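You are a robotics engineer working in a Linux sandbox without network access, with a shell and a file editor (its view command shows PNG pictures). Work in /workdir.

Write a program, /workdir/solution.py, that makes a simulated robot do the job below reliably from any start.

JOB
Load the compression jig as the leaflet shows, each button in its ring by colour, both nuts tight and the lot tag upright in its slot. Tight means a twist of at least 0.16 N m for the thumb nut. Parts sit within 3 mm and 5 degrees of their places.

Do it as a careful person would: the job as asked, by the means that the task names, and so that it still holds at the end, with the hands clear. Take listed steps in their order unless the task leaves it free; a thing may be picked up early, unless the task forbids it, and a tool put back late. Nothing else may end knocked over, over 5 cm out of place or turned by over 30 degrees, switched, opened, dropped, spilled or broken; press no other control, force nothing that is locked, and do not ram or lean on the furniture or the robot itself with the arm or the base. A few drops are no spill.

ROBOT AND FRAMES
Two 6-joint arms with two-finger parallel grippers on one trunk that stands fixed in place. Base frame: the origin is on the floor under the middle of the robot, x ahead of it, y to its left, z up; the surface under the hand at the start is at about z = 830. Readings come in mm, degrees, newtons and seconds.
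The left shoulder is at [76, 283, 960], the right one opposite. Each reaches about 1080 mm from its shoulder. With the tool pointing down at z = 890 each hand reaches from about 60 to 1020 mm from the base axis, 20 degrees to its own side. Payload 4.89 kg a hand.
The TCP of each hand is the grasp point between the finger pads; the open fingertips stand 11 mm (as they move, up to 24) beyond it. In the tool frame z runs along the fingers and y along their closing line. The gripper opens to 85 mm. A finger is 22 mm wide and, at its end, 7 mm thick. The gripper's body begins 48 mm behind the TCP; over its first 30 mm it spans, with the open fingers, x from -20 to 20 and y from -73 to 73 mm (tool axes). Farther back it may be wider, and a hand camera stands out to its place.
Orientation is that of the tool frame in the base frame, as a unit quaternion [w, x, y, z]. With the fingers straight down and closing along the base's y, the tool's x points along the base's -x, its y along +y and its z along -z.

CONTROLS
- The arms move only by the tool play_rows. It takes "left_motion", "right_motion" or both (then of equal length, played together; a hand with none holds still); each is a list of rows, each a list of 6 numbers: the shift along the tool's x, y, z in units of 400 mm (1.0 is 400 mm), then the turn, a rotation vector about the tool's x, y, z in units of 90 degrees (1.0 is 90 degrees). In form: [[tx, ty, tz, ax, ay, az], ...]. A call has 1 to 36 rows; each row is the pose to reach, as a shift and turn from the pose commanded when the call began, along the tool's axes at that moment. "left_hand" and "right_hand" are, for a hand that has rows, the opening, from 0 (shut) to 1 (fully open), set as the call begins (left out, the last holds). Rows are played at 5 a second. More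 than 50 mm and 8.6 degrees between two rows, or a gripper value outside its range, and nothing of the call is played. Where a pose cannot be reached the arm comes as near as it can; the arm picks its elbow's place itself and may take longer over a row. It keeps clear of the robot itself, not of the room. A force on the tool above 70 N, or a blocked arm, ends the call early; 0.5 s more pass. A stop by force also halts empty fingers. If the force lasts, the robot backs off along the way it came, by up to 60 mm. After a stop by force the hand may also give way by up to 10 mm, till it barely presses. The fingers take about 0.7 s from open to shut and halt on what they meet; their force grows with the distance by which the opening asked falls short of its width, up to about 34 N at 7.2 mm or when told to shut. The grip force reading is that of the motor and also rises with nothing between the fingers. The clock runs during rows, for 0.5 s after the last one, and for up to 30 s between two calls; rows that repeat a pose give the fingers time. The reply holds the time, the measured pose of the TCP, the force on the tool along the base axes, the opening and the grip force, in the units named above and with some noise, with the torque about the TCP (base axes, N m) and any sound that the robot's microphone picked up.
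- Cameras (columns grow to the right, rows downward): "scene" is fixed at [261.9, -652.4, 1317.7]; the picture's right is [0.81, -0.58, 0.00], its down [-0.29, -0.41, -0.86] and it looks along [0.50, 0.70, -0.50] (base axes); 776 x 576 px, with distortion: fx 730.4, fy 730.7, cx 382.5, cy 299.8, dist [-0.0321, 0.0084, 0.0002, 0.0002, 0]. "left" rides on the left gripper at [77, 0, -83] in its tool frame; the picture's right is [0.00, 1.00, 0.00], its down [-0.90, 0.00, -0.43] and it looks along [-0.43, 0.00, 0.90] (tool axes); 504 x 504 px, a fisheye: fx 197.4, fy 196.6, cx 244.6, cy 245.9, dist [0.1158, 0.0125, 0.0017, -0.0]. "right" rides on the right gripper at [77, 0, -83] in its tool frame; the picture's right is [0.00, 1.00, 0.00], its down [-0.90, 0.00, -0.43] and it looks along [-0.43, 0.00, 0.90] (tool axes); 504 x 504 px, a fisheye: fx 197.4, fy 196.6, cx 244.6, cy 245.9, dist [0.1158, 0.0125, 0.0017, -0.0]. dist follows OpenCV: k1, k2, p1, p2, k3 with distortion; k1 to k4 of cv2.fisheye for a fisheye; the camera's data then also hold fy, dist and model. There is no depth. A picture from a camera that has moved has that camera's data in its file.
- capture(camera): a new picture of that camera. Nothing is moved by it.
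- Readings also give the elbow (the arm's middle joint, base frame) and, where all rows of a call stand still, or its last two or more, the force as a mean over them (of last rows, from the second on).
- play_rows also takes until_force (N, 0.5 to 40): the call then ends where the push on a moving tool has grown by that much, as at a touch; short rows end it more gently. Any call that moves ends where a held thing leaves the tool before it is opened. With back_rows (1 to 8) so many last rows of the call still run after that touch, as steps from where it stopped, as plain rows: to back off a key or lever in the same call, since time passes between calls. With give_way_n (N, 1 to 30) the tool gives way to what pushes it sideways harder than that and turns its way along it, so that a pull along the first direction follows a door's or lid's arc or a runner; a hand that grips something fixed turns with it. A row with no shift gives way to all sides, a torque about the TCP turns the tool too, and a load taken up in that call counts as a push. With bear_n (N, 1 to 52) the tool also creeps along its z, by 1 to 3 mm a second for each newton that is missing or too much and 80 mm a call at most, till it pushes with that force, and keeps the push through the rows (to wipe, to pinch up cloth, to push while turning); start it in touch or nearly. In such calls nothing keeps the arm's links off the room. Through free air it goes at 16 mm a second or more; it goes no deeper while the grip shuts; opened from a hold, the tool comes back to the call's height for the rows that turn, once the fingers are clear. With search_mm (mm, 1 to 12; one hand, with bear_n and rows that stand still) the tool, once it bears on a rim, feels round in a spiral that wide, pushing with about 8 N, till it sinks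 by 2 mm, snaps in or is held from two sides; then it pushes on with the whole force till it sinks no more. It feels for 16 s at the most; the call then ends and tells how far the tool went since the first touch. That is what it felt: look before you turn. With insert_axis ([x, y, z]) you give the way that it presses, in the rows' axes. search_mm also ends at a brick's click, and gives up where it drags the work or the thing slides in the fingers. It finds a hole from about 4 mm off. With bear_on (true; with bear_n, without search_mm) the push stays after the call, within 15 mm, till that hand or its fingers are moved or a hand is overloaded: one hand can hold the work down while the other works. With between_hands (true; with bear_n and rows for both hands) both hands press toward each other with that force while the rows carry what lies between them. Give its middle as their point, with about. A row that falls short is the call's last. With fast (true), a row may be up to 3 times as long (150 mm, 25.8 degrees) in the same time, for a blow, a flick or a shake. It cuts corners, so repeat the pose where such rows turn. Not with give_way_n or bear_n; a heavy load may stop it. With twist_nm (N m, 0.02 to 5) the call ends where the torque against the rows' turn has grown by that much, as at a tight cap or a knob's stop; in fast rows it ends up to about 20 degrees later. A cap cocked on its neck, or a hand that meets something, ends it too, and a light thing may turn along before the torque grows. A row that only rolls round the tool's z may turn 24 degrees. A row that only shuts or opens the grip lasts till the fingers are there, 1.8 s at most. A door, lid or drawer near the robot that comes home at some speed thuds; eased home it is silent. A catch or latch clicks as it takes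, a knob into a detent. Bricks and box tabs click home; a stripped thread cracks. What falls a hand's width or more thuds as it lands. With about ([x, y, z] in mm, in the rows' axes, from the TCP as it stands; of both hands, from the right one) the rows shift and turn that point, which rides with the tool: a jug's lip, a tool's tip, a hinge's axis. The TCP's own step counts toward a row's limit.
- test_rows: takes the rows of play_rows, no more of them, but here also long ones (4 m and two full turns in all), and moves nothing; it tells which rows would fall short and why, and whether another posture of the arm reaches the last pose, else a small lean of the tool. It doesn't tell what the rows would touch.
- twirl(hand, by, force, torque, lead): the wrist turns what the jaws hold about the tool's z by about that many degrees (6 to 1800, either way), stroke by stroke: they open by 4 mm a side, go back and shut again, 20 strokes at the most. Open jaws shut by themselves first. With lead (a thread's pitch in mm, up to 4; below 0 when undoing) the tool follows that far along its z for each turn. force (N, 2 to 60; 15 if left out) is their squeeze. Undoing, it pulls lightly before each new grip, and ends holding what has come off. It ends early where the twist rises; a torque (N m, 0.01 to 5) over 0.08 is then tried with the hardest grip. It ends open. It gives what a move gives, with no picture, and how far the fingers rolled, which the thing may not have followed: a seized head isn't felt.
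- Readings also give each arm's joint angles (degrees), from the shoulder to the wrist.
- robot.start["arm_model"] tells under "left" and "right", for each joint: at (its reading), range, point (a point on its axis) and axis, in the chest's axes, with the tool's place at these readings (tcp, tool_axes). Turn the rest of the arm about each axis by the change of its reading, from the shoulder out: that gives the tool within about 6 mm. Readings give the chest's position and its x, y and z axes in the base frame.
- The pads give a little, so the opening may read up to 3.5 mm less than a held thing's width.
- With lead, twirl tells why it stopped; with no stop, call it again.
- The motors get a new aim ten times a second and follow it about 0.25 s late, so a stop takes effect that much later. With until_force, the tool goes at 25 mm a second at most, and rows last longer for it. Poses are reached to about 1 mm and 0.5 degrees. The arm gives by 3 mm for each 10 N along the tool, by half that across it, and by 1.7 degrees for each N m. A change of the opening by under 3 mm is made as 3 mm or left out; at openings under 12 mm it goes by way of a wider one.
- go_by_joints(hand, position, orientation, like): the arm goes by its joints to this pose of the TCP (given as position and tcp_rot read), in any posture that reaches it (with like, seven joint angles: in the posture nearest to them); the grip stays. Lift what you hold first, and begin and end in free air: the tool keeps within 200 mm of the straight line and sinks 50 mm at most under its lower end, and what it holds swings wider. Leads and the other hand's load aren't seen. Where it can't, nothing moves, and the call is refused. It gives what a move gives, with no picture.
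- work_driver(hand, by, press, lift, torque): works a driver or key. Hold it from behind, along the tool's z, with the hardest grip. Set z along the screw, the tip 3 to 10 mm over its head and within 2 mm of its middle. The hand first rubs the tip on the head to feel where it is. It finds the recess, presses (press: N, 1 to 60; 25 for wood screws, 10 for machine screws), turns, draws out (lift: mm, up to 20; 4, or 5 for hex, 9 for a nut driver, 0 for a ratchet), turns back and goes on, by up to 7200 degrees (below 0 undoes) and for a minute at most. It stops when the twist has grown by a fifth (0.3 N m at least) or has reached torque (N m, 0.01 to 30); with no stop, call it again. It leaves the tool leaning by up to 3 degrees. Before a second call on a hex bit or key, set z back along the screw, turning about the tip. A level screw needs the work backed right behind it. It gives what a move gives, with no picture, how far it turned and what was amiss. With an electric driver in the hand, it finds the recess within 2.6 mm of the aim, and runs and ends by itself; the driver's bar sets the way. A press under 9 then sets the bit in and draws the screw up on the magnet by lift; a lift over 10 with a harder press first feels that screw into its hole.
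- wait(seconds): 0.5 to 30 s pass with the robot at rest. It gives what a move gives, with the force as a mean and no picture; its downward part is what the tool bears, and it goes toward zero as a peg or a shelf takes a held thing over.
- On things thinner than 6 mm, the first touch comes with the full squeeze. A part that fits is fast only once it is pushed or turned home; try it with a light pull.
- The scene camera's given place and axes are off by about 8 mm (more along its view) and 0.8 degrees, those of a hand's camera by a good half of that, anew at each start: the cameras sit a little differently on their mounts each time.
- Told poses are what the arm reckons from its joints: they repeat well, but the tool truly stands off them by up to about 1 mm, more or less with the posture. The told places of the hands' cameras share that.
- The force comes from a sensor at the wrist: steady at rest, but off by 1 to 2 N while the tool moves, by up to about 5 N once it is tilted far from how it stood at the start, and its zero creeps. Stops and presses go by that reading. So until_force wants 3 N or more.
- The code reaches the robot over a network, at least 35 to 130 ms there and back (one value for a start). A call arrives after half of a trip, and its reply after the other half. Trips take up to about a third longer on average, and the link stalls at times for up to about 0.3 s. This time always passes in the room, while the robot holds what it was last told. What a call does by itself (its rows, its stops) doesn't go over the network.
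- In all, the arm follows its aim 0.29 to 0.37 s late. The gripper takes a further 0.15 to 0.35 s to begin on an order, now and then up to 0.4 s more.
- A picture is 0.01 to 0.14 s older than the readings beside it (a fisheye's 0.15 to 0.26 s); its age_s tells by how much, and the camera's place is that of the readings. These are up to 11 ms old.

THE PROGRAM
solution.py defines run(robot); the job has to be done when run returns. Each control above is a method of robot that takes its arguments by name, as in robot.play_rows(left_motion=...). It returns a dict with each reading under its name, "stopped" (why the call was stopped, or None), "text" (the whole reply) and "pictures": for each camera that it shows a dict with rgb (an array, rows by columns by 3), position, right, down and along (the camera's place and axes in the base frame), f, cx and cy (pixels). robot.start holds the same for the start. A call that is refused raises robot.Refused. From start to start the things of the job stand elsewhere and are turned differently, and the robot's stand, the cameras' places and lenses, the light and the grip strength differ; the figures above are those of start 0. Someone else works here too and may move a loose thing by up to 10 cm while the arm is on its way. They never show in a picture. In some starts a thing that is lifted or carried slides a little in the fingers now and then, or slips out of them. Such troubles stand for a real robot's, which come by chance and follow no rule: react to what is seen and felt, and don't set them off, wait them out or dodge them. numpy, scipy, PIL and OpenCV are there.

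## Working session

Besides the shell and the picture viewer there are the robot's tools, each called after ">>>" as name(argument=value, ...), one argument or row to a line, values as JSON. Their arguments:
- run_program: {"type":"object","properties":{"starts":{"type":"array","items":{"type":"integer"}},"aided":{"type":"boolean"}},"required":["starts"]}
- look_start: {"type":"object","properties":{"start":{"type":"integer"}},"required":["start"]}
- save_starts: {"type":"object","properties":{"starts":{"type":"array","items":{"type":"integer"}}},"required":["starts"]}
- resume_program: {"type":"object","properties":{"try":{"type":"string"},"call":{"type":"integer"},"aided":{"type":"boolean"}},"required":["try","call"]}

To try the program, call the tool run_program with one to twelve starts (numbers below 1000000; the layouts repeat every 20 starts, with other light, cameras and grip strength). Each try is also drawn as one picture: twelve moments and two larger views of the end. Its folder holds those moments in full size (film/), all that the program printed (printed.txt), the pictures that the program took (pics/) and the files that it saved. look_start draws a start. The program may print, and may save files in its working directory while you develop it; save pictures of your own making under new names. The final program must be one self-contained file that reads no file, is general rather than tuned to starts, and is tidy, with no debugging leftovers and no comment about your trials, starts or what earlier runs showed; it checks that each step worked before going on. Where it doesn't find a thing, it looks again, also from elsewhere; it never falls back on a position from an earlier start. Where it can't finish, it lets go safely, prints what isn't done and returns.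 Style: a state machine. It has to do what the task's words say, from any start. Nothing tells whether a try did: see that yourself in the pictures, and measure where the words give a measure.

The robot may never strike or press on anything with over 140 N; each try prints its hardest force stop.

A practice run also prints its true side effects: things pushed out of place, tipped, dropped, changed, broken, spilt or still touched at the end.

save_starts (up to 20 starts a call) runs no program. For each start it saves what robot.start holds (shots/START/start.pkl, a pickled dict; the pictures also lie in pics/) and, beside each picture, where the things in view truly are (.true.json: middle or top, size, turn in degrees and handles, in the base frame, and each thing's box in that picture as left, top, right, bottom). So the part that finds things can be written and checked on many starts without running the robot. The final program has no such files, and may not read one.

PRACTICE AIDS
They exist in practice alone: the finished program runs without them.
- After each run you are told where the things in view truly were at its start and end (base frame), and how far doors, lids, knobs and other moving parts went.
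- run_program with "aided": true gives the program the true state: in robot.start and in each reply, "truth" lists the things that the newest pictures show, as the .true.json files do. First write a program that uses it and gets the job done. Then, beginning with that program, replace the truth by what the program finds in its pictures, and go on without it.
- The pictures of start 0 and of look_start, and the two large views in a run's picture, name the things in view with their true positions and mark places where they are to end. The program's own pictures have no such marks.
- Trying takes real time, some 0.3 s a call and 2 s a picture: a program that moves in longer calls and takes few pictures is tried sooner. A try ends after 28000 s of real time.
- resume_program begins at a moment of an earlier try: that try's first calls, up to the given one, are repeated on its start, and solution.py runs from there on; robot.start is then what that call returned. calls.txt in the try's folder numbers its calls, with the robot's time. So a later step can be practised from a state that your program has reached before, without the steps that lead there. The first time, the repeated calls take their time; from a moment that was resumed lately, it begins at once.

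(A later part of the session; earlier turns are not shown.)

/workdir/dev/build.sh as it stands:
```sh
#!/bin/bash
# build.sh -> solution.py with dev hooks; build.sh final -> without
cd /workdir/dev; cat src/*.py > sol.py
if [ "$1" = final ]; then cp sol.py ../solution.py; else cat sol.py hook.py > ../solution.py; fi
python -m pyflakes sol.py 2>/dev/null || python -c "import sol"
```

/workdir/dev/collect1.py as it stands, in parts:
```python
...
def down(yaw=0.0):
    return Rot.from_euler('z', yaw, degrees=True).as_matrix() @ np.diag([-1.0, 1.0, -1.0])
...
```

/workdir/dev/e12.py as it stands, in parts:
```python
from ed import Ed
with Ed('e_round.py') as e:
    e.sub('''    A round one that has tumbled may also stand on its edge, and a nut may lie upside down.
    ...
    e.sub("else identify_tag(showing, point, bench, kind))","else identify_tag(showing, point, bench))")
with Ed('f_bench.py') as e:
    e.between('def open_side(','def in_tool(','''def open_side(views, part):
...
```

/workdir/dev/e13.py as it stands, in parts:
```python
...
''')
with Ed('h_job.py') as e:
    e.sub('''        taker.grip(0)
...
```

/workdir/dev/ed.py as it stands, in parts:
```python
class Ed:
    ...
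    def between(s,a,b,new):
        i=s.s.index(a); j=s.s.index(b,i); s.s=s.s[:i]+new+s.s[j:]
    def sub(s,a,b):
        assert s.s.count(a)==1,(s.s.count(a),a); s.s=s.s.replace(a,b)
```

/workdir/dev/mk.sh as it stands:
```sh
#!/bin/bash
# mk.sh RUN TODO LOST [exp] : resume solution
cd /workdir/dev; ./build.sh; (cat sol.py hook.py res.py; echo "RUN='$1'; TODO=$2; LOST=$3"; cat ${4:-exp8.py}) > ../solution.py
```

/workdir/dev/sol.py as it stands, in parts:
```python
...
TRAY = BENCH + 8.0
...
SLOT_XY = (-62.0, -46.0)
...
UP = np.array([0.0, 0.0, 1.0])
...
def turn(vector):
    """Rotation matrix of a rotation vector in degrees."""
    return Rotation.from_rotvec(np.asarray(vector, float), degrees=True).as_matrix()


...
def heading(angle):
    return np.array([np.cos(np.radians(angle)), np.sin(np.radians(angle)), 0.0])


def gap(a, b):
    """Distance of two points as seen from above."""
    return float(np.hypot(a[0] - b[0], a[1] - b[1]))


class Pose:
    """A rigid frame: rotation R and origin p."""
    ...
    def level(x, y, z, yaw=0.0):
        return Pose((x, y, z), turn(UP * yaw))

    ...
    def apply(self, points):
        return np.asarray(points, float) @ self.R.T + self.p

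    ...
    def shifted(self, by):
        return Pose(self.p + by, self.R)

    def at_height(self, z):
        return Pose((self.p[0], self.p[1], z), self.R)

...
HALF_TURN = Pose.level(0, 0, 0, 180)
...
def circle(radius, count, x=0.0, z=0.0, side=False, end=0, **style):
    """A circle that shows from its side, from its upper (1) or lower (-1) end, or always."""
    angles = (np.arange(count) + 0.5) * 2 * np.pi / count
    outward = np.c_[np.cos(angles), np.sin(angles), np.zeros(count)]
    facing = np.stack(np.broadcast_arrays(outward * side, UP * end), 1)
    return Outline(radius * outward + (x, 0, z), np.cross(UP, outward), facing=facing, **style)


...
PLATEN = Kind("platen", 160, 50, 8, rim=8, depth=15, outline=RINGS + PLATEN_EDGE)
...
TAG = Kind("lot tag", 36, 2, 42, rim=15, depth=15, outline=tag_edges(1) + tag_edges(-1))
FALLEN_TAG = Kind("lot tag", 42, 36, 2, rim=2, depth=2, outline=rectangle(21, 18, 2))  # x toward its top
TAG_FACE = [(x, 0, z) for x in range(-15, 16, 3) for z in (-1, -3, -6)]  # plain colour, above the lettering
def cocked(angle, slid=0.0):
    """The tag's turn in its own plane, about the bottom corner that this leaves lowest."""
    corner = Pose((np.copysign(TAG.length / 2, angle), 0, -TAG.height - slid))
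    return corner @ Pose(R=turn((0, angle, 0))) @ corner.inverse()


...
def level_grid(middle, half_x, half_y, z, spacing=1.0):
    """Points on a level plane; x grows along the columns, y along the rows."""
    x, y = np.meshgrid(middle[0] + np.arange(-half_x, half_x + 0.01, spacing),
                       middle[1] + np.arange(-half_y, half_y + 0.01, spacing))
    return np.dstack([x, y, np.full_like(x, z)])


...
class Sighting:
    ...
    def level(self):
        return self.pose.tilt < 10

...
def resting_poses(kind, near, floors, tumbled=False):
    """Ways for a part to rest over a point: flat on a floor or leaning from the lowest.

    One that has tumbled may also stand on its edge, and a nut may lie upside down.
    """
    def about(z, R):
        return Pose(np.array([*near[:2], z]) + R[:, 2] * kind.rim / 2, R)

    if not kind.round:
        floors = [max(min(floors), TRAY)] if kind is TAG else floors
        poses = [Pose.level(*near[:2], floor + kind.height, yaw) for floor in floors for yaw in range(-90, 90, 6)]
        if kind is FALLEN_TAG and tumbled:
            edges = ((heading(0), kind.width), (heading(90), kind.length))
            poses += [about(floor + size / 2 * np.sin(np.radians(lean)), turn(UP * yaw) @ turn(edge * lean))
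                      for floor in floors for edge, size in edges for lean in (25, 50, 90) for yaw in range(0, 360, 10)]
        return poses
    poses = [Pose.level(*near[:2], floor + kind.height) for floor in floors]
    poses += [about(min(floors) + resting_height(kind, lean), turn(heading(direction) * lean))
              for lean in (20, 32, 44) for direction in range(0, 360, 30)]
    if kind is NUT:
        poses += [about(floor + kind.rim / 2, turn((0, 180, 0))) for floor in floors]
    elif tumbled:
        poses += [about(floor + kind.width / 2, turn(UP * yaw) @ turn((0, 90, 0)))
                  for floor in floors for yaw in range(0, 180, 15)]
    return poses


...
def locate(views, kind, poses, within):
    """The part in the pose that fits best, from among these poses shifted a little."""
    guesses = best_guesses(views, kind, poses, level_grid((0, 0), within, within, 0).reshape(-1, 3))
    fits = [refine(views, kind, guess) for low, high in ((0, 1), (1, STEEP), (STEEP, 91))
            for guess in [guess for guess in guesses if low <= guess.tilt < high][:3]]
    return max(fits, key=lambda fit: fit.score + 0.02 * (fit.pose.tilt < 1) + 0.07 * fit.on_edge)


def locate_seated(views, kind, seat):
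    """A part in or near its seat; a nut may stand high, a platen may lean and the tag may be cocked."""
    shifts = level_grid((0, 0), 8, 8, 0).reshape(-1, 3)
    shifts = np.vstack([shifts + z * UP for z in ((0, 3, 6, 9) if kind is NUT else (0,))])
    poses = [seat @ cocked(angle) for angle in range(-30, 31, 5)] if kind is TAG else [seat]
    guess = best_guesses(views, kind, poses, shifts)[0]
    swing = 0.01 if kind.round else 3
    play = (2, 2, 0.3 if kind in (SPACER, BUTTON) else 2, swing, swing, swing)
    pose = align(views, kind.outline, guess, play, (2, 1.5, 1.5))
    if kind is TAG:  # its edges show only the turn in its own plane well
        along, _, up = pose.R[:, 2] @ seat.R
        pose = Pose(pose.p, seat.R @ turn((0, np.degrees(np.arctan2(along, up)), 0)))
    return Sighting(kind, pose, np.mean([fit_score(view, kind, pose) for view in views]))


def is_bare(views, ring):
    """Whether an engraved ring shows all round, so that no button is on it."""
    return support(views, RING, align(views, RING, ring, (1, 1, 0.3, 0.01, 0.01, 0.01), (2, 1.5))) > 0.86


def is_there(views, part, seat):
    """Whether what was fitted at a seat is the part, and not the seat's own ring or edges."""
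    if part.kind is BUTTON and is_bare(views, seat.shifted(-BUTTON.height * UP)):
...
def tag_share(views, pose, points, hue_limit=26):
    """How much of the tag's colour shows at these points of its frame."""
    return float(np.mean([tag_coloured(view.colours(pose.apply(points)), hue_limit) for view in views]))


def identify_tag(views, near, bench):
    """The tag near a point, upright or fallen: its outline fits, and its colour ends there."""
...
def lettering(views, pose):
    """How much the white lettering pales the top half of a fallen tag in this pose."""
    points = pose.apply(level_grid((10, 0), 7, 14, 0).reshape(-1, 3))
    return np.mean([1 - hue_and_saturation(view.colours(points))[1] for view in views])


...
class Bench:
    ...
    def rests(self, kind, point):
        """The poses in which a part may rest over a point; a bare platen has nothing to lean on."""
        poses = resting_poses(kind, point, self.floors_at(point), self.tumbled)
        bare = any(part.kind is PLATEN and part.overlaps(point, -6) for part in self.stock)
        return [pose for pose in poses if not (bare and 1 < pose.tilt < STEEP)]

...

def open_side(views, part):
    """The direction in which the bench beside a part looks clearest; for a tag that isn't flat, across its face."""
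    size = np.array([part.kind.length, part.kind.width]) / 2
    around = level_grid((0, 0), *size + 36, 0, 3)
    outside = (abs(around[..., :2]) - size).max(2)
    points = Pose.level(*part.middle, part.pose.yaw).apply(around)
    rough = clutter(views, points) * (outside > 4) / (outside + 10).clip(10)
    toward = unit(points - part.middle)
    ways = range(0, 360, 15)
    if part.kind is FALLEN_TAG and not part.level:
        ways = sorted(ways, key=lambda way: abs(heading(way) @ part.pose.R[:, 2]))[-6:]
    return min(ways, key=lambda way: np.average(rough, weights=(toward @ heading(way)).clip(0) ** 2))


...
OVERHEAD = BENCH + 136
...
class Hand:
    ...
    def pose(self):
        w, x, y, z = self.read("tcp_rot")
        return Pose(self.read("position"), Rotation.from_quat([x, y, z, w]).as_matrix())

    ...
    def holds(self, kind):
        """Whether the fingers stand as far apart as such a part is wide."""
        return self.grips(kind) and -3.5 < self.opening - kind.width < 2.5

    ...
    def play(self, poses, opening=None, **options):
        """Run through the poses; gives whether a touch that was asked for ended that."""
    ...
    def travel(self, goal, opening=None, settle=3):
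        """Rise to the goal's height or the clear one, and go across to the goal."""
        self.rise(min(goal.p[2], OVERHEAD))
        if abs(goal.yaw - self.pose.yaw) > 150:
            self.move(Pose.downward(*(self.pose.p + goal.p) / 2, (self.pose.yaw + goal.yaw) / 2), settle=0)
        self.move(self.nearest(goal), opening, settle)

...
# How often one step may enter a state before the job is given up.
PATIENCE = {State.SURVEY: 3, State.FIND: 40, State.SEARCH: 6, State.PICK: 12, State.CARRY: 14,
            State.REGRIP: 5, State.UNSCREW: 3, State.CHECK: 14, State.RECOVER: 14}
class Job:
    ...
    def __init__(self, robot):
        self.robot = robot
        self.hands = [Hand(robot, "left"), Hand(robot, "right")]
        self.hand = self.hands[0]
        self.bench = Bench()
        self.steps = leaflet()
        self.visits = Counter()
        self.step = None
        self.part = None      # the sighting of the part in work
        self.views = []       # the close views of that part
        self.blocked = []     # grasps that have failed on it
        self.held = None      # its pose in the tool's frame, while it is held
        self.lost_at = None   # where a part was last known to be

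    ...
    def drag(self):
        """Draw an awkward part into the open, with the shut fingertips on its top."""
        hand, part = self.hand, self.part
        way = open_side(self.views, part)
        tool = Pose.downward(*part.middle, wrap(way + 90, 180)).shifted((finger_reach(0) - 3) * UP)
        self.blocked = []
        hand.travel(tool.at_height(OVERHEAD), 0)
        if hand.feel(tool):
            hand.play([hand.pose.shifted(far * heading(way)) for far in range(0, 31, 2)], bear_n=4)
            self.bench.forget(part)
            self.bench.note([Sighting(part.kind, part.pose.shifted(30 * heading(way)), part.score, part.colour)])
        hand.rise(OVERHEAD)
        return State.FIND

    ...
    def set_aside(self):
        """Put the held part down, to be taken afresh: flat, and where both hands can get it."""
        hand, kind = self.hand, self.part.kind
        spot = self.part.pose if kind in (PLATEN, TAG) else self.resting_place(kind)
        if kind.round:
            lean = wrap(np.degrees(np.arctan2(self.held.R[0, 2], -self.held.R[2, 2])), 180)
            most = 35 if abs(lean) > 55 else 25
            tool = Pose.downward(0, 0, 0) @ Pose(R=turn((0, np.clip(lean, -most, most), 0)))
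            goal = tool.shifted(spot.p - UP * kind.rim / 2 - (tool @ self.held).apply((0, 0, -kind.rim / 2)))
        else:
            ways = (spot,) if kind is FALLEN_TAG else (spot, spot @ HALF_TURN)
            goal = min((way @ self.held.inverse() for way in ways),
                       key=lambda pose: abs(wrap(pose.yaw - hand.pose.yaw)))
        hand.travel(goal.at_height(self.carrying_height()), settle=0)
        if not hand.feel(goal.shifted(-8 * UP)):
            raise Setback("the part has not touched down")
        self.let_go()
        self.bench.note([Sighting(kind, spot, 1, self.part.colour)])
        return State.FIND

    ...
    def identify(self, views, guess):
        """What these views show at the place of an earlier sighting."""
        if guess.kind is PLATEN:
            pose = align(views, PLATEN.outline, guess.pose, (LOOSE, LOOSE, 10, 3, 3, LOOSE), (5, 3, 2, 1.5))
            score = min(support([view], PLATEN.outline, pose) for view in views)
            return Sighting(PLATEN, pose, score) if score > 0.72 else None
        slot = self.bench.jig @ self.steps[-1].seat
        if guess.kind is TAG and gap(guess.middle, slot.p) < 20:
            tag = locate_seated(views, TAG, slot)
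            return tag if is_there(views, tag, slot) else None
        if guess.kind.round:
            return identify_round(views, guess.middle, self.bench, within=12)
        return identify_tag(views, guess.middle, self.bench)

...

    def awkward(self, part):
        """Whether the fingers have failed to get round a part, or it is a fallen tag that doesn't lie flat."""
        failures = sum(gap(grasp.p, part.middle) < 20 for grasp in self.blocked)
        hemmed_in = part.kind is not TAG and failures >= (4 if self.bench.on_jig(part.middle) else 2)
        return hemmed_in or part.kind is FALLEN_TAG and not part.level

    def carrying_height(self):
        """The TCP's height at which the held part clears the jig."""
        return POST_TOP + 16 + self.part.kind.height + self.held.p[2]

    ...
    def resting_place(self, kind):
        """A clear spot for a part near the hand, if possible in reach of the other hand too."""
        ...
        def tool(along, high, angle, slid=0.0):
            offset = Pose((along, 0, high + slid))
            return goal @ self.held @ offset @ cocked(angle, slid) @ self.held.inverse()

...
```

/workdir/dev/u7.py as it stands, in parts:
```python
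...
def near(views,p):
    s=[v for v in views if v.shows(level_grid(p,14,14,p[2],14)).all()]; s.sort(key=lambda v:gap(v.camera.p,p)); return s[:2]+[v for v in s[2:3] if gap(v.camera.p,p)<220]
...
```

View /workdir/dev/a.png

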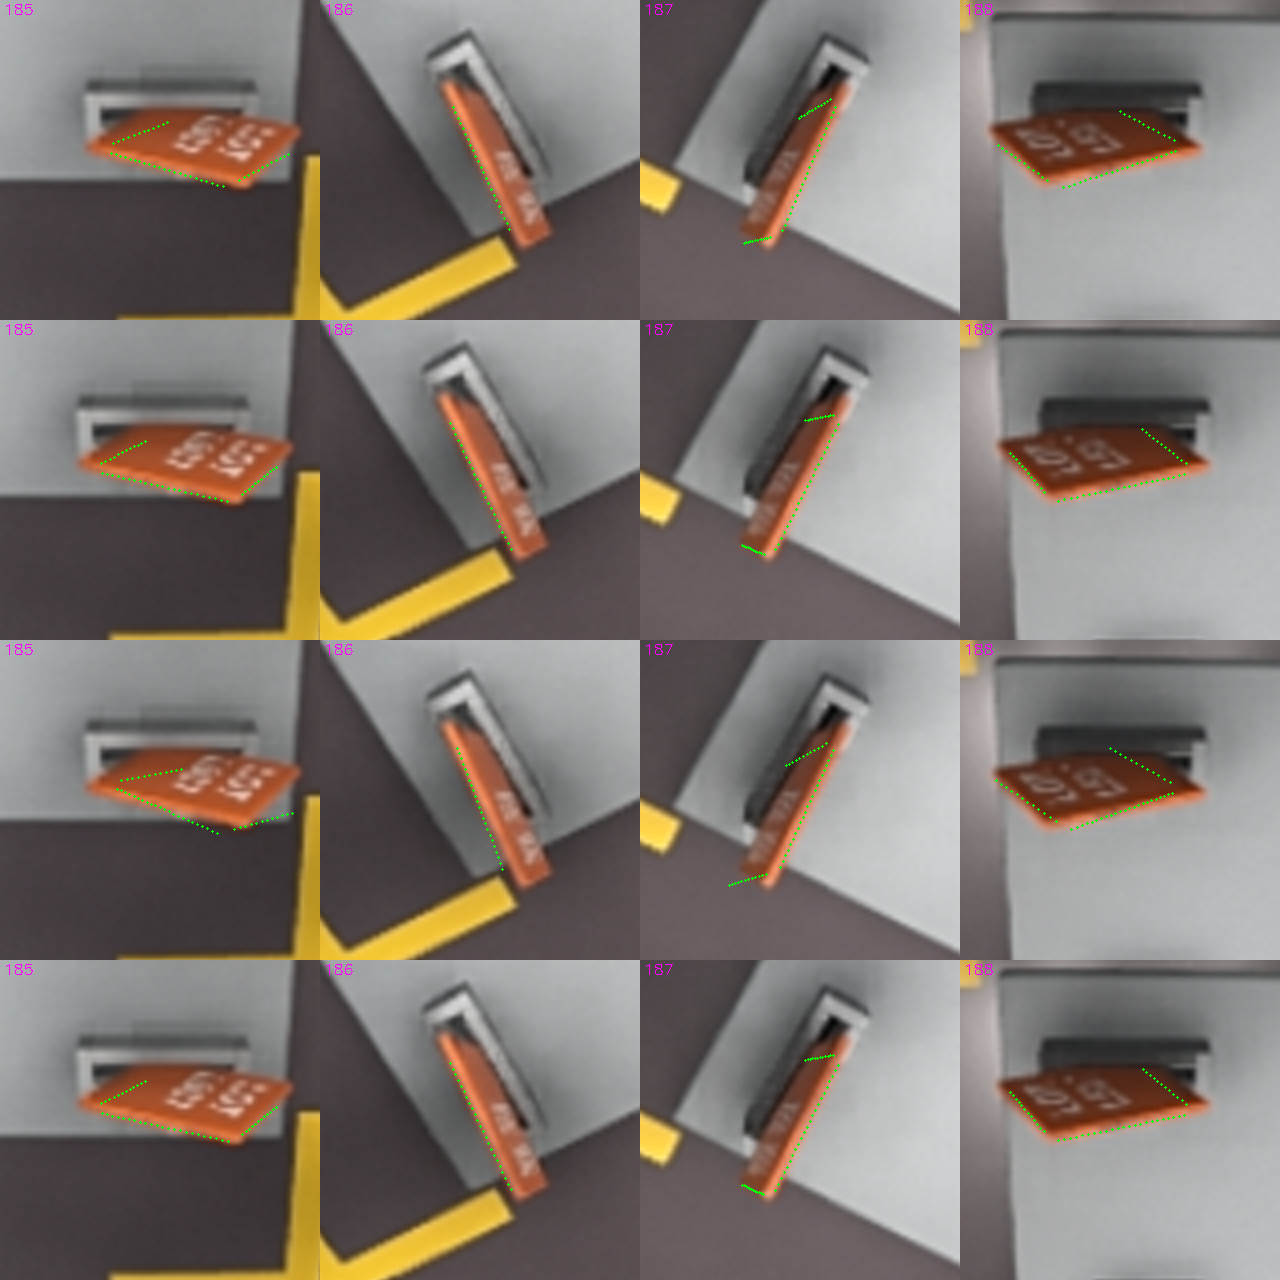

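```bash
cd /workdir/dev; cat > e14.py <<'E'
from ed import Ed
with Ed('e_round.py') as e:
    e.between("    if not kind.round:\n        floors","    poses = [Pose.level(*near[:2], floor + kind.height) for floor in floors]",
'''    if kind is TAG:
        turns = [cocked(angle) for angle in ((0, -20, 20, -35, 35) if tumbled else (0,))]
        poses = [Pose.level(0, 0, max(min(floors), TRAY) + kind.height, yaw) @ cock
                 for cock in turns for yaw in range(-90, 90, 6)]
        return [pose.shifted((*near[:2], 0) - pose.p * (1, 1, 0)) for pose in poses]
    if kind is FALLEN_TAG:
        edges = ((heading(0), kind.width), (heading(90), kind.length)) if tumbled else ()
        poses = [Pose.level(*near[:2], floor + kind.height, yaw) for floor in floors for yaw in range(-90, 90, 6)]
        for floor, (edge, size), lean in itertools.product(floors, edges, (25, 50, 90)):
            poses += [about(floor + size / 2 * np.sin(np.radians(lean)), turn(UP * yaw) @ turn(edge * lean))
                      for yaw in range(0, 360, 10)]
        return poses
''')
    e.sub("One that has tumbled may also stand on its edge, and a nut may lie upside down.",
          "A nut may lie upside down. One that has tumbled may also stand on its edge, or the tag on a corner.")
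with Ed('f_bench.py') as e:
    e.between("def open_side(","    size = np.array",'''def open_side(views, part, ways):
    """The one of these directions in which the bench beside a part looks clearest."""
''')
    e.sub('''    ways = range(0, 360, 15)
    if part.kind is FALLEN_TAG and not part.level:
        ways = sorted(ways, key=lambda way: abs(heading(way) @ part.pose.R[:, 2]))[-6:]
''','')
with Ed('h_job.py') as e:
    e.sub("State.SEARCH: 6,","State.SEARCH: 8,")
    e.sub("        self.held = None      # its pose in","        self.drawn = None     # from where and which way it was last dragged\n        self.held = None      # its pose in")
    e.sub("        way = open_side(self.views, part)\n","        way = open_side(self.views, part, self.drag_ways(part))\n")
    e.sub('''        self.blocked = []
        hand.travel(tool.at_height(OVERHEAD), 0)''','''        self.blocked, self.drawn = [], (part.middle, way)
        hand.travel(tool.at_height(OVERHEAD), 0)''')
    e.sub('''            hand.play([hand.pose.shifted(far * heading(way)) for far in range(0, 31, 2)], bear_n=4)
''','''            hand.play([hand.pose.shifted(far * heading(way)) for far in range(0, 31, 2)],
                      bear_n=10 if part.kind is PLATEN else 4)
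''')
    e.sub('''        self.blocked = []
        square = hand.holds(part.kind) and (part.level or part.kind in (PLATEN, TAG))
''','''        self.blocked, self.drawn = [], None
        square = hand.holds(part.kind) and (part.level or part.kind is PLATEN or self.in_slot(part))
''')
    e.sub('''        spot = self.part.pose if kind in (PLATEN, TAG) else self.resting_place(kind)
''','''        goes_back = kind is PLATEN or kind is TAG and self.part.level or self.in_slot(self.part)
        spot = self.part.pose if goes_back else self.resting_place(kind)
''')
    e.sub('''        slot = self.bench.jig @ self.steps[-1].seat
        if guess.kind is TAG and gap(guess.middle, slot.p) < 20:
''','''        if self.in_slot(guess):
            slot = self.bench.jig @ self.steps[-1].seat
''')
    e.sub('''    def awkward(self, part):''','''    def in_slot(self, part):
        """Whether it is the tag, standing in the jig's slot or on it."""
        return part.kind is TAG and gap(part.middle, self.bench.jig.apply((*SLOT_XY, 0))) < 20

    def awkward(self, part):''')
    e.sub('''    def carrying_height(self):''','''    def drag_ways(self, part):
        """Where a part may be drawn: on, if it has followed so far, else crosswise; a tag first across its face."""
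        if self.drawn:
            start, way = self.drawn
            return (way,) if gap(start, part.middle) > 10 else (way - 90, way + 90)
        ways = range(0, 360, 15)
        if part.kind is FALLEN_TAG and not part.level:
            return sorted(ways, key=lambda way: abs(heading(way) @ part.pose.R[:, 2]))[-6:]
        return ways

    def carrying_height(self):''')
E
python e14.py; ./build.sh; awk 'length>118' sol.py; python y3.py 072_start207 072_start210 068_start200 068_start204 2>&1 | cut -c1-220
```

```text
tart207 v178 n2 1s truth ([877.0, -290.0, 859.0], 0, -1.0) | up 0.72 fallen 0.53 t88 | lot tag  [ 877.5 -289.4  872.5] tilt 0 yaw -0.4 s 0.72
tart207 v185 n4 2s truth ([884.0, -290.0, 864.0], 62, -1.0) | up 0.45 fallen 0.19 t90 | lot tag  [ 880.9 -290.4  873.8] tilt 29 yaw -2.7 s 0.45
tart207 v194 n4 2s truth ([884.0, -290.0, 864.0], 62, -1.0) | up 0.47 fallen 0.21 t89 | lot tag  [ 880.9 -290.5  873.8] tilt 28 yaw -1.8 s 0.47
tart207 v198 n4 2s truth ([884.0, -290.0, 864.0], 62, -1.0) | up 0.51 fallen 0.28 t90 | lot tag  [ 881.9 -290.9  874.6] tilt 31 yaw -4.2 s 0.51
tart207 v207 n4 2s truth ([884.0, -290.0, 864.0], 62, -1.0) | up 0.47 fallen 0.24 t90 | lot tag  [ 881.2 -290.4  874. ] tilt 28 yaw -2.1 s 0.47
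tart210 v182 n2 1s truth ([813.0, -246.0, 859.0], 0, -2.0) | up 0.63 fallen 0.51 t88 | lot tag  [ 813.  -246.3  872.6] tilt 0 yaw -1.7 s 0.63
tart210 v192 n4 2s truth ([766.0, 0.0, 843.0], 57, -1.0) | up 0.30 fallen 0.36 t31 | lot tag  [765.5  -0.2 842.7] tilt 31 yaw 87.5 s 0.36
tart210 v196 n4 2s truth ([766.0, 0.0, 843.0], 56, -1.0) | up 0.14 fallen 0.12 t90 | None
tart210 v205 n4 2s truth ([766.0, 0.0, 843.0], 56, -1.0) | up 0.28 fallen 0.37 t28 | lot tag  [765.3  -0.8 843.7] tilt 28 yaw 87.6 s 0.37
tart210 v209 n4 2s truth ([766.0, 0.0, 843.0], 56, -1.0) | up 0.15 fallen 0.12 t89 | None
tart200 v184 n2 1s truth ([795.0, -215.0, 859.0], 0, -2.0) | up 0.70 fallen 0.52 t89 | lot tag  [ 795.7 -214.1  872.5] tilt 0 yaw -1.3 s 0.70
tart200 v191 n2 1s truth ([818.0, 3.0, 839.0], 90, -11.0) | up 0.34 fallen 0.72 t4 | lot tag  [817.7   3.9 839.4] tilt 4 yaw -100.7 s 0.72
tart200 v198 n4 2s truth ([573.0, 208.0, 848.0], 90, 0.0) | up 0.28 fallen 0.59 t89 | lot tag  [571.1 206.5 848.5] tilt 89 yaw 82.0 s 0.59
tart200 v202 n4 2s truth [] | up 0.32 fallen 0.24 t89 | None
tart204 v160 n2 1s truth ([700.0, -305.0, 859.0], 0, 0.0) | up 0.65 fallen 0.51 t89 | lot tag  [ 700.  -305.4  872.4] tilt 0 yaw 0.1 s 0.65
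tart204 v167 n4 2s truth ([670.0, -184.0, 856.0], 90, 83.0) | up 0.22 fallen 0.49 t89 | lot tag  [ 669.7 -184.2  855.8] tilt 89 yaw -44.6 s 0.49
tart204 v192 n4 2s truth ([670.0, -184.0, 856.0], 90, 83.0) | up 0.20 fallen 0.41 t89 | lot tag  [ 669.6 -185.2  852.4] tilt 89 yaw -9.8 s 0.41
tart204 v233 n4 2s truth ([670.0, -184.0, 856.0], 90, 83.0) | up 0.26 fallen 0.48 t88 | lot tag  [ 669.2 -185.9  855.8] tilt 88 yaw 158.6 s 0.48
```

```bash
cd /workdir/dev; cat > e15.py <<'E'
from ed import Ed
with Ed('e_round.py') as e:
    e.between("def identify_tag(","def lettering(",'''def identify_tag(views, near, bench):
    """The tag near a point, standing or fallen: its outline fits, and its colour ends there."""
    def coloured(tag):
        plain = TAG_FACE if tag.kind is TAG else level_grid((-12, 0), 6, 15, 0, 3).reshape(-1, 3)
        around = tag_share(views, Pose(tag.pose.p), circle(45, 36).points, hue_limit=50)
        return tag_share(views, tag.pose, plain) > 0.5 and around < 0.33

    options = [locate(views, TAG, bench.rests(TAG, near), 15)]
    if bench.tumbled and options[0].score < 0.55:
        fallen = locate(views, FALLEN_TAG, bench.rests(FALLEN_TAG, near), 15)
        fallen.pose = max(fallen.pose, fallen.pose @ HALF_TURN, key=lambda pose: lettering(views, pose))
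        options.append(fallen)
    return max((tag for tag in options if tag.score > 0.3 and coloured(tag)),
               key=lambda tag: tag.score + 0.05 * (tag.kind is TAG and tag.level), default=None)


''')
E
python e15.py; ./build.sh; awk 'length>118' sol.py; python y3.py 072_start 068_start 065_start 069 070 2>&1 | cut -c1-200; ./mk.sh 072_start207 "[14]" "(877,-290,930)"; grep -n "^61[6-9] \|^ *61[6-9]" ../runs/072_start207/calls.txt | cut -c1-150
```

```text
tart207 v178 n2 1s truth ([877.0, -290.0, 859.0], 0, -1.0) | up 0.72 fallen 0.53 t88 | lot tag  [ 877.5 -289.4  872.5] tilt 0 yaw -0.4 s 0.72
tart207 v185 n4 2s truth ([884.0, -290.0, 864.0], 62, -1.0) | up 0.45 fallen 0.19 t90 | lot tag  [ 880.9 -290.4  873.8] tilt 29 yaw -2.7 s 0.45
tart207 v194 n4 2s truth ([884.0, -290.0, 864.0], 62, -1.0) | up 0.47 fallen 0.21 t89 | lot tag  [ 880.9 -290.5  873.8] tilt 28 yaw -1.8 s 0.47
tart207 v198 n4 2s truth ([884.0, -290.0, 864.0], 62, -1.0) | up 0.51 fallen 0.28 t90 | lot tag  [ 881.9 -290.9  874.6] tilt 31 yaw -4.2 s 0.51
tart207 v207 n4 2s truth ([884.0, -290.0, 864.0], 62, -1.0) | up 0.47 fallen 0.24 t90 | lot tag  [ 881.2 -290.4  874. ] tilt 28 yaw -2.1 s 0.47
tart208 v160 n2 1s truth ([836.0, -299.0, 859.0], 0, 1.0) | up 0.62 fallen 0.49 t89 | lot tag  [ 836.1 -299.2  872.3] tilt 0 yaw 0.2 s 0.62
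tart209 v192 n2 1s truth [] | up 0.34 fallen 0.38 t78 | None
tart209 v194 n2 1s truth ([701.0, -250.0, 859.0], 0, 0.0) | up 0.69 fallen 0.42 t87 | lot tag  [ 701.7 -250.5  872.6] tilt 0 yaw 0.3 s 0.69
tart210 v182 n2 1s truth ([813.0, -246.0, 859.0], 0, -2.0) | up 0.63 fallen 0.51 t88 | lot tag  [ 813.  -246.3  872.6] tilt 0 yaw -1.7 s 0.63
tart210 v192 n4 2s truth ([766.0, 0.0, 843.0], 57, -1.0) | up 0.30 fallen 0.36 t31 | lot tag  [765.5  -0.2 842.7] tilt 31 yaw 87.5 s 0.36
tart210 v196 n4 2s truth ([766.0, 0.0, 843.0], 56, -1.0) | up 0.14 fallen 0.12 t90 | None
tart210 v205 n4 2s truth ([766.0, 0.0, 843.0], 56, -1.0) | up 0.28 fallen 0.37 t28 | lot tag  [765.3  -0.8 843.7] tilt 28 yaw 87.6 s 0.37
tart210 v209 n4 2s truth ([766.0, 0.0, 843.0], 56, -1.0) | up 0.15 fallen 0.12 t89 | None
tart211 v162 n2 1s truth ([668.0, -320.0, 859.0], 0, 2.0) | up 0.68 fallen 0.54 t89 | lot tag  [ 668.4 -318.6  872.2] tilt 0 yaw 2.6 s 0.68
tart200 v184 n2 1s truth ([795.0, -215.0, 859.0], 0, -2.0) | up 0.70 fallen 0.52 t89 | lot tag  [ 795.7 -214.1  872.5] tilt 0 yaw -1.3 s 0.70
tart200 v191 n2 1s truth ([818.0, 3.0, 839.0], 90, -11.0) | up 0.34 fallen 0.72 t4 | lot tag  [817.7   3.9 839.4] tilt 4 yaw -100.7 s 0.72
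tart200 v198 n4 2s truth ([573.0, 208.0, 848.0], 90, 0.0) | up 0.28 fallen 0.59 t89 | lot tag  [571.1 206.5 848.5] tilt 89 yaw 82.0 s 0.59
tart200 v202 n4 2s truth [] | up 0.32 fallen 0.24 t89 | None
tart201 v176 n2 1s truth ([750.0, -355.0, 859.0], 0, 0.0) | up 0.68 fallen 0.53 t89 | lot tag  [ 751.3 -354.7  872.2] tilt 0 yaw 0.2 s 0.68
tart201 v183 n2 1s truth ([752.0, -336.0, 859.0], 0, -5.0) | up 0.69 fallen 0.51 t88 | lot tag  [ 752.4 -336.   872.4] tilt 0 yaw -4.9 s 0.69
tart202 v179 n2 1s truth ([854.0, -197.0, 859.0], 0, -7.0) | up 0.45 fallen 0.23 t90 | lot tag  [ 852.  -196.9  872.7] tilt 0 yaw -6.9 s 0.45
tart202 v186 n2 1s truth ([867.0, -71.0, 839.0], 90, -8.0) | up 0.41 fallen 0.72 t4 | lot tag  [867.  -71.6 839.1] tilt 4 yaw 82.4 s 0.72
tart203 v184 n2 1s truth [] | up 0.25 fallen 0.18 t88 | None
tart203 v186 n2 1s truth ([811.0, -280.0, 859.0], 0, -2.0) | up 0.62 fallen 0.42 t89 | lot tag  [ 811.2 -279.6  872.3] tilt 0 yaw -2.8 s 0.62
tart203 v193 n10 6s truth ([792.0, -207.0, 846.0], 70, -2.0) | up 0.14 fallen 0.71 t19 | lot tag  [ 791.6 -207.2  845.8] tilt 19 yaw 87.7 s 0.71
tart203 v203 n4 2s truth ([788.0, -214.0, 845.0], 75, -2.0) | up 0.12 fallen 0.52 t25 | lot tag  [ 787.2 -215.3  846.4] tilt 25 yaw 89.2 s 0.52
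tart203 v207 n2 1s truth ([608.0, -79.0, 831.0], 90, 0.0) | up 0.22 fallen 0.66 t1 | lot tag  [607.6 -79.  831.4] tilt 1 yaw 89.9 s 0.66
tart204 v160 n2 1s truth ([700.0, -305.0, 859.0], 0, 0.0) | up 0.65 fallen 0.51 t89 | lot tag  [ 700.  -305.4  872.4] tilt 0 yaw 0.1 s 0.65
tart204 v167 n4 2s truth ([670.0, -184.0, 856.0], 90, 83.0) | up 0.22 fallen 0.49 t89 | lot tag  [ 669.7 -184.2  855.8] tilt 89 yaw -44.6 s 0.49
tart204 v192 n4 2s truth ([670.0, -184.0, 856.0], 90, 83.0) | up 0.20 fallen 0.41 t89 | lot tag  [ 669.6 -185.2  852.4] tilt 89 yaw -9.8 s 0.41
tart204 v233 n4 2s truth ([670.0, -184.0, 856.0], 90, 83.0) | up 0.26 fallen 0.48 t88 | lot tag  [ 669.2 -185.9  855.8] tilt 88 yaw 158.6 s 0.48


tart136 v157 n2 1s truth ([762.0, -240.0, 859.0], 0, 1.0) | up 0.59 fallen 0.50 t89 | lot tag  [ 761.8 -240.1  872.6] tilt 0 yaw 1.2 s 0.59
tart136 v163 n4 1s truth ([634.0, 164.0, 874.0], 22, 89.0) | up 0.65 fallen 0.29 t88 | lot tag  [634.2 169.7 886.2] tilt 21 yaw -90.0 s 0.65
tart137 v186 n2 1s truth ([616.0, -325.0, 859.0], 0, -24.0) | up 0.64 fallen 0.36 t90 | lot tag  [ 616.5 -324.6  872.5] tilt 0 yaw -23.4 s 0.64
tart138 v141 n2 1s truth ([700.0, -355.0, 859.0], 0, 0.0) | up 0.74 fallen 0.52 t88 | lot tag  [ 700.1 -354.8  872.5] tilt 0 yaw 0.7 s 0.74
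tart138 v146 n4 1s truth ([735.0, -32.0, 875.0], 52, -63.0) | up 0.54 fallen 0.17 t89 | lot tag  [737.1 -34.8 884.9] tilt 38 yaw -66.4 s 0.54
tart138 v154 n4 1s truth ([739.0, -39.0, 875.0], 24, -64.0) | up 0.59 fallen 0.19 t89 | lot tag  [736.7 -34.3 886.1] tilt 24 yaw -63.3 s 0.59
tart200 v5 n4 2s truth ([573.0, 208.0, 848.0], 90, 0.0) | up 0.26 fallen 0.56 t90 | lot tag  [570.6 207.9 848.1] tilt 90 yaw 31.8 s 0.56
tart200 v9 n4 2s truth ([592.0, 208.0, 831.0], 90, 180.0) | up 0.09 fallen 0.78 t1 | lot tag  [591.7 209.  830.7] tilt 1 yaw 89.9 s 0.78
tart200 v34 n6 3s truth [] | up 0.18 fallen 0.12 t89 | None
tart200 v40 n2 1s truth ([431.0, 376.0, 831.0], 90, 180.0) | up 0.22 fallen 0.77 t2 | lot tag  [431.8 375.3 831.7] tilt 2 yaw -90.4 s 0.77
tart200 v42 n26 14s truth ([444.0, 354.0, 831.0], 90, 180.0) | up 0.42 fallen 0.17 t12 | lot tag  [426.5 324.5 876.6] tilt 38 yaw -0.1 s 0.42
tart200 v5 n4 2s truth ([573.0, 208.0, 848.0], 90, 0.0) | up 0.23 fallen 0.58 t90 | lot tag  [570.7 208.1 847.8] tilt 90 yaw 81.9 s 0.58
tart200 v9 n4 2s truth ([590.0, 208.0, 831.0], 90, 180.0) | up 0.11 fallen 0.76 t1 | lot tag  [589.4 208.3 830.7] tilt 1 yaw 89.8 s 0.76
616:616 1835.4 s play_rows
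617:617 1837.2 s play_rows
618:618 1838.2 s play_rows
619:619 1843.0 s play_rows
```

>>> resume_program(
  try="072_start207",
  call=618,
  aided=true,
)

```text
start 207: the program ran to its end; ended at 2430 s after 208 calls; force stops 0; side effects: none; picture: runs/073_start207/film.png
truly, at the start (base frame, mm): compression jig middle [780.0, 50.0, 865.0], turned -90.0 degrees; steel spacer middle [779.0, 449.0, 835.0], turned -89.0 degrees; steel spacer middle [891.0, 126.0, 835.0], turned 168.0 degrees; test button middle [854.0, 290.0, 844.0], turned -90.0 degrees; test button middle [745.0, 255.0, 844.0], turned -32.0 degrees; test button middle [749.0, 332.0, 844.0], turned 89.0 degrees; platen middle [783.0, -164.0, 850.0], turned -91.0 degrees; steel spacer middle [690.0, 295.0, 840.0], turned -90.0 degrees; steel spacer middle [654.0, 314.0, 835.0], turned -174.0 degrees; test button middle [718.0, 187.0, 844.0], turned 146.0 degrees; test button middle [845.0, 203.0, 844.0], turned -24.0 degrees; test button middle [940.0, 335.0, 836.0], turned 15.0 degrees; platen middle [871.0, -165.0, 850.0], turned -91.0 degrees; lot tag middle [877.0, -290.0, 859.0], turned -1.0 degrees; thumb nut middle [679.0, -297.0, 838.0], turned -145.0 degrees; thumb nut middle [770.0, -404.0, 838.0], turned 65.0 degrees
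truly, at the end (base frame, mm): compression jig middle [780.0, 50.0, 865.0], turned -90.0 degrees; steel spacer middle [779.0, 116.0, 853.0], turned 158.0 degrees; platen middle [780.0, 50.0, 885.0], turned -90.0 degrees; steel spacer middle [780.0, 116.0, 873.0], turned 116.0 degrees; platen middle [781.0, 50.0, 864.0], turned -90.0 degrees; lot tag middle [734.0, 112.0, 869.0], turned 90.0 degrees; thumb nut middle [780.0, 116.0, 898.0], turned 164.0 degrees; thumb nut middle [780.0, -16.0, 898.0], turned -75.0 degrees
lot tag at -62 mm, 0 mm over the base: stopped in row 6 (right hand): the held thing left the tool; the commanded pose is now the measured one
lot tag at -62 mm, 0 mm over the base: it does not sit right
lot tag at -62 mm, 0 mm over the base: stopped in row 3 (right hand): the held thing left the tool; the commanded pose is now the measured one
lot tag at -62 mm, 0 mm over the base: stopped in row 12 (right hand): the held thing left the tool; the commanded pose is now the measured one
lot tag at -62 mm, 0 mm over the base: it does not sit right
```

```bash
cd /workdir; grep -v "^   [0-9]" runs/073_start207/trace.txt | cut -c1-170 | head -150; cd dev; ./mk.sh 072_start210 "[14]" "(752,56,930)"
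```

```text
== NEXT [None] view 0 cpu 1
== FIND [lot tag at -62 mm, 0 mm over the base] view 0 cpu 1
== SEARCH [lot tag at -62 mm, 0 mm over the base] view 0 cpu 1
  jig [779.9  50.  848. ] -89.94
  stock lot tag  [ 879.  -293.1  877.5] tilt 26 yaw 4.5 s 0.62
== NEXT [lot tag at -62 mm, 0 mm over the base] view 5 cpu 10
== FIND [lot tag at -62 mm, 0 mm over the base] view 5 cpu 10
    identify_tag -> lot tag  [ 881.6 -290.3  873.9] tilt 28 yaw -2.0 s 0.48
== PICK [lot tag at -62 mm, 0 mm over the base] view 9 cpu 12
  held [3.6 0.  9.2] tilt 28.5
== SET_ASIDE [lot tag at -62 mm, 0 mm over the base] view 9 cpu 12
== FIND [lot tag at -62 mm, 0 mm over the base] view 9 cpu 13
    identify_tag -> lot tag  [ 680.9 -167.3  846.9] tilt 90 yaw -9.7 s 0.64
== DRAG [lot tag at -62 mm, 0 mm over the base] view 11 cpu 14
== FIND [lot tag at -62 mm, 0 mm over the base] view 11 cpu 14
    identify_tag -> lot tag  [ 662.1 -167.3  830.5] tilt 2 yaw -91.1 s 0.72
== PICK [lot tag at -62 mm, 0 mm over the base] view 15 cpu 16
  held [-0.1  0.  22.1] tilt 2.2
== HAND_OVER [lot tag at -62 mm, 0 mm over the base] view 15 cpu 16
!! SETBACK stopped in row 6 (right hand): the held thing left the tool; the commanded pose is now the measured one
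== RECOVER [lot tag at -62 mm, 0 mm over the base] view 15 cpu 16
== CHECK [lot tag at -62 mm, 0 mm over the base] view 15 cpu 16
    jig True 0.95 [779.9  50.5] -90.02 truth []
    locate_seated -> lot tag  [736.5  88.1 888.3] tilt 21 yaw -90.0 s 0.34
== SEARCH [lot tag at -62 mm, 0 mm over the base] view 18 cpu 16
  jig [779.9  50.5 848. ] -90.02
  stock lot tag  [704.8 -50.5 835.1] tilt 12 yaw 10.3 s 0.73
== NEXT [lot tag at -62 mm, 0 mm over the base] view 23 cpu 41
== FIND [lot tag at -62 mm, 0 mm over the base] view 23 cpu 41
    identify_tag -> lot tag  [704.7 -50.4 835. ] tilt 14 yaw 10.2 s 0.76
== DRAG [lot tag at -62 mm, 0 mm over the base] view 27 cpu 43
== FIND [lot tag at -62 mm, 0 mm over the base] view 27 cpu 43
    identify_tag -> None
== FIND [lot tag at -62 mm, 0 mm over the base] view 31 cpu 46
== SEARCH [lot tag at -62 mm, 0 mm over the base] view 31 cpu 46
  jig [779.9  50.5 848. ] -90.02
  stock lot tag  [704.2 -49.2 830. ] tilt 0 yaw 13.3 s 0.73
== NEXT [lot tag at -62 mm, 0 mm over the base] view 36 cpu 65
== FIND [lot tag at -62 mm, 0 mm over the base] view 36 cpu 65
    identify_tag -> lot tag  [704.4 -48.9 830.2] tilt 1 yaw 12.7 s 0.72
== PICK [lot tag at -62 mm, 0 mm over the base] view 38 cpu 67
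!! SETBACK stopped in row 3 (right hand): the held thing left the tool; the commanded pose is now the measured one
  held [-0.3  0.  22.4] tilt 1.5
== RECOVER [lot tag at -62 mm, 0 mm over the base] view 38 cpu 67
== SEARCH [lot tag at -62 mm, 0 mm over the base] view 38 cpu 67
  jig [779.9  50.5 848. ] -90.02
  stock lot tag  [693.8 -50.1 830.3] tilt 4 yaw 16.5 s 0.70
== NEXT [lot tag at -62 mm, 0 mm over the base] view 43 cpu 84
== FIND [lot tag at -62 mm, 0 mm over the base] view 43 cpu 84
    identify_tag -> lot tag  [694.3 -50.1 830.8] tilt 2 yaw 15.8 s 0.79
== PICK [lot tag at -62 mm, 0 mm over the base] view 45 cpu 86
  held [-0.2  0.  21.7] tilt 2.0
== HAND_OVER [lot tag at -62 mm, 0 mm over the base] view 45 cpu 86
!! SETBACK stopped in row 12 (right hand): the held thing left the tool; the commanded pose is now the measured one
== RECOVER [lot tag at -62 mm, 0 mm over the base] view 45 cpu 86
== CHECK [lot tag at -62 mm, 0 mm over the base] view 45 cpu 86
    jig True 0.90 [779.8  50.2] -89.92 truth []
    locate_seated -> lot tag  [733.4 104.1 881. ] tilt 0 yaw -89.9 s 0.44
== SEARCH [lot tag at -62 mm, 0 mm over the base] view 48 cpu 86
  jig [779.8  50.2 848. ] -89.92
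  stock lot tag  [675.4 -23.8 831.1] tilt 1 yaw 154.8 s 0.74
== NEXT [lot tag at -62 mm, 0 mm over the base] view 53 cpu 107
== FIND [lot tag at -62 mm, 0 mm over the base] view 53 cpu 107
    identify_tag -> lot tag  [675.2 -23.9 831.6] tilt 3 yaw 154.8 s 0.75
== PICK [lot tag at -62 mm, 0 mm over the base] view 55 cpu 108
  held [-0.6  0.  21.2] tilt 3.6
== SET_ASIDE [lot tag at -62 mm, 0 mm over the base] view 55 cpu 108
== FIND [lot tag at -62 mm, 0 mm over the base] view 55 cpu 108
    identify_tag -> lot tag  [642.3 -26.1 831.4] tilt 2 yaw 89.9 s 0.75
== PICK [lot tag at -62 mm, 0 mm over the base] view 57 cpu 109
  held [-0.6  0.  21. ] tilt 1.8
== HAND_OVER [lot tag at -62 mm, 0 mm over the base] view 57 cpu 109
== CARRY [lot tag at -62 mm, 0 mm over the base] view 57 cpu 110
    jig True 0.95 [779.8  50.2] -89.92 truth [([733.0, 112.0, 938.0], 1)]
  held [0.  0.  8.7] tilt 0.0
== FIT [lot tag at -62 mm, 0 mm over the base] view 58 cpu 110
== CHECK [lot tag at -62 mm, 0 mm over the base] view 58 cpu 110
    jig True 0.88 [779.5  50.6] -90.00 truth []
    locate_seated -> lot tag  [734.1 115.  883.3] tilt 1 yaw -90.0 s 0.54
== NEXT [lot tag at -62 mm, 0 mm over the base] view 61 cpu 110
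== FINISH [lot tag at -62 mm, 0 mm over the base] view 61 cpu 110
END cpu 110
```

```bash
cd /workdir; grep -n -B12 -A3 "SETBACK" runs/073_start207/trace.txt | cut -c1-190 | head -70; grep -A14 "view 55 cpu 108" runs/073_start207/trace.txt | cut -c1-150 | head -40
```

```text
46-   44 play_ r [ 656.8 -171.2  966.3] w 85.2 F [ 0.  -0.6 -0.3]   
47-   45 play_ r [ 661.9 -167.7  966.2] w 50.4 F [ 0.5 -0.2  0.2]   
48-   46 play_ r [ 662.3 -167.4  853.6] w 50.4 F [-0.4 -0.6 -0.3] {'until_force': 4.0}  
49-   47 play_ r [ 662.9 -167.3  850.9] w 50.4 F [ 0.7 -0.9  3.4] {'bear_n': 3}  
50-   48 play_ r [ 662.9 -167.3  853. ] w 36.0 F [-1.  -0.7  3.5] {'bear_n': 3}  
51-   49 play_ r [ 662.5 -167.2  938.9] w 36.0 F [ 0.1 -0.4 -0.2]   
52-  held [-0.1  0.  22.1] tilt 2.2
53-== HAND_OVER [lot tag at -62 mm, 0 mm over the base] view 15 cpu 16
54-   50 play_ r [ 662.6 -167.2  966.9] w 36.0 F [ 0.5 -0.2 -0.9]   
55-   51 play_ r [ 687.9  -99.4 1004.1] w 36.0 F [ 0.2 -0.5 -0.5]   
56-   52 play_ r [ 713.4  -31.2 1040.7] w 36.0 F [ 0.  -0.5  0.1]   
57-   53 play_ r [ 713.7  -30.  1041.2] w 5.6 F [ 0.8 -0.6 -1.4]   stopped in row 6 (right hand): the held thing left the tool; the commanded pose is now the measured one
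58:!! SETBACK stopped in row 6 (right hand): the held thing left the tool; the commanded pose is now the measured one
59-== RECOVER [lot tag at -62 mm, 0 mm over the base] view 15 cpu 16
60-   54 play_ r [ 713.9  -30.1 1041. ] w 0.0 F [ 1.  -0.6 -1.3]   
61-   55 play_ r [ 713.9  -30.1 1041. ] w 47.2 F [ 0.8 -0.7 -1.3]   
--
105-  stock lot tag  [704.2 -49.2 830. ] tilt 0 yaw 13.3 s 0.73
106-== NEXT [lot tag at -62 mm, 0 mm over the base] view 36 cpu 65
107-== FIND [lot tag at -62 mm, 0 mm over the base] view 36 cpu 65
108-   105 play_ r [704.6 -48.3 966. ] w 84.8 F [ 0.1 -0.7 -0.7]   
109-   107 play_ r [704.1 -49.6 966.1] w 84.8 F [ 0.4 -0.6 -0.5]   
110-    identify_tag -> lot tag  [704.4 -48.9 830.2] tilt 1 yaw 12.7 s 0.72
111-== PICK [lot tag at -62 mm, 0 mm over the base] view 38 cpu 67
112-   109 play_ r [704.5 -49.3 966. ] w 50.1 F [ 0.5 -0.9 -0.4]   
113-   110 play_ r [704.1 -49.3 853.6] w 50.1 F [ 0.  -0.2 -0.5] {'until_force': 4.0}  
114-   111 play_ r [704.3 -49.2 850.7] w 50.1 F [-0.7 -0.9  3.6] {'bear_n': 3}  
115-   112 play_ r [704.7 -48.9 853. ] w 36.0 F [ 0.  -1.3  3.1] {'bear_n': 3}  
116-   113 play_ r [703.9 -48.4 939.5] w 0.0 F [ 0.6 -0.2 -0.8]   stopped in row 3 (right hand): the held thing left the tool; the commanded pose is now the measured one
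117:!! SETBACK stopped in row 3 (right hand): the held thing left the tool; the commanded pose is now the measured one
118-  held [-0.3  0.  22.4] tilt 1.5
119-== RECOVER [lot tag at -62 mm, 0 mm over the base] view 38 cpu 67
120-   114 play_ r [703.9 -48.3 939.6] w 0.0 F [ 0.7 -0.3 -0.9]   
--
134-   129 play_ r [693.5 -50.  966. ] w 85.2 F [ 0.2 -0.3 -0.8]   
135-    identify_tag -> lot tag  [694.3 -50.1 830.8] tilt 2 yaw 15.8 s 0.79
136-== PICK [lot tag at -62 mm, 0 mm over the base] view 45 cpu 86
137-   131 play_ r [694.7 -50.  966.3] w 50.1 F [ 1.  -0.4 -0.8]   
138-   132 play_ r [694.1 -50.3 853.5] w 50.1 F [ 0.5 -0.2 -0.7] {'until_force': 4.0}  
139-   133 play_ r [694.2 -50.4 850.6] w 50.4 F [-1.3  1.   3.6] {'bear_n': 3}  
140-   134 play_ r [694.6 -50.3 853. ] w 36.0 F [-0.9 -0.9  3.6] {'bear_n': 3}  
141-   135 play_ r [694.1 -50.4 939. ] w 36.0 F [ 0.3 -0.3 -1. ]   
142-  held [-0.2  0.  21.7] tilt 2.0
143-== HAND_OVER [lot tag at -62 mm, 0 mm over the base] view 45 cpu 86
144-   136 play_ r [694.1 -50.4 965.5] w 36.0 F [ 0.5 -0.2 -0.8]   
145-   137 play_ r [ 712.1  -32.8 1035.6] w 0.0 F [ 0.7 -0.4 -0.9]   stopped in row 12 (right hand): the held thing left the tool; the commanded pose is now the measured one
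146:!! SETBACK stopped in row 12 (right hand): the held thing left the tool; the commanded pose is now the measured one
147-== RECOVER [lot tag at -62 mm, 0 mm over the base] view 45 cpu 86
148-   138 play_ r [ 712.1  -32.7 1035.5] w 0.0 F [ 1.  -0.4 -0.9]   
149-   139 play_ r [ 712.1  -32.7 1035.5] w 47.2 F [ 0.9 -0.6 -0.7]   
== PICK [lot tag at -62 mm, 0 mm over the base] view 55 cpu 108
   162 play_ r [675.2 -23.9 965.9] w 50.1 F [ 0.1 -0.9 -0.6]   
   163 play_ r [674.4 -24.1 853.8] w 50.1 F [ 1.  -0.6 -0.7] {'until_force': 4.0}  
   164 play_ r [674.7 -24.  850.9] w 50.4 F [-0.1 -1.   3.4] {'bear_n': 3}  
   165 play_ r [675.  -24.  852.8] w 36.0 F [-0.2 -0.6  3.6] {'bear_n': 3}  
   166 play_ r [674.9 -23.9 938.8] w 36.0 F [ 0.8  0.  -0.5]   
  held [-0.6  0.  21.2] tilt 3.6
== SET_ASIDE [lot tag at -62 mm, 0 mm over the base] view 55 cpu 108
   167 play_ r [642.  -24.6 940.6] w 36.0 F [ 1.3 -0.7 -0.8]   
   168 play_ r [642.2 -25.5 854.4] w 36.0 F [ 1.3 -0.1 -0.1] {'until_force': 4.0}  TOUCH
   169 play_ r [642.1 -25.5 854.4] w 47.6 F [ 1.2 -0.3 -1. ]   
   170 play_ r [641.1 -25.3 966.2] w 47.6 F [ 1.7 -0.5 -0.8]   
== FIND [lot tag at -62 mm, 0 mm over the base] view 55 cpu 108
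   171 play_ r [642.9 -25.8 965.2] w 85.2 F [ 0.5 -0.3 -0.8]   
   173 play_ r [643.1 -26.1 966.2] w 85.2 F [ 1.4  0.1 -1.1]   
    identify_tag -> lot tag  [642.3 -26.1 831.4] tilt 2 yaw 89.9 s 0.75
== PICK [lot tag at -62 mm, 0 mm over the base] view 57 cpu 109
   175 play_ r [642.9 -26.2 966.1] w 50.4 F [ 1.3 -0.7 -0.3]   
   176 play_ r [641.9 -26.7 853.4] w 50.4 F [ 1.1 -0.6 -1.2] {'until_force': 4.0}  
   177 play_ r [642.  -26.6 850.7] w 50.8 F [ 0.  -1.3  2.1] {'bear_n': 3}  
   178 play_ r [642.1 -26.5 853.1] w 36.0 F [-0.1 -0.8  3.8] {'bear_n': 3}  
   179 play_ r [641.7 -26.5 938.1] w 36.0 F [ 1.1 -0.3 -1.1]   
  held [-0.6  0.  21. ] tilt 1.8
== HAND_OVER [lot tag at -62 mm, 0 mm over the base] view 57 cpu 109
   180 play_ r [641.5 -26.7 965.8] w 36.0 F [ 1.2 -0.6 -0.4]   
   181 play_ r [ 714.4  -31.  1040.7] w 36.0 F [ 0.8 -0.7 -1.3]   
   182 play_ r [ 714.2  -30.7 1039.9] w 36.0 F [ 1.8 -0.4 -2.1]   
```

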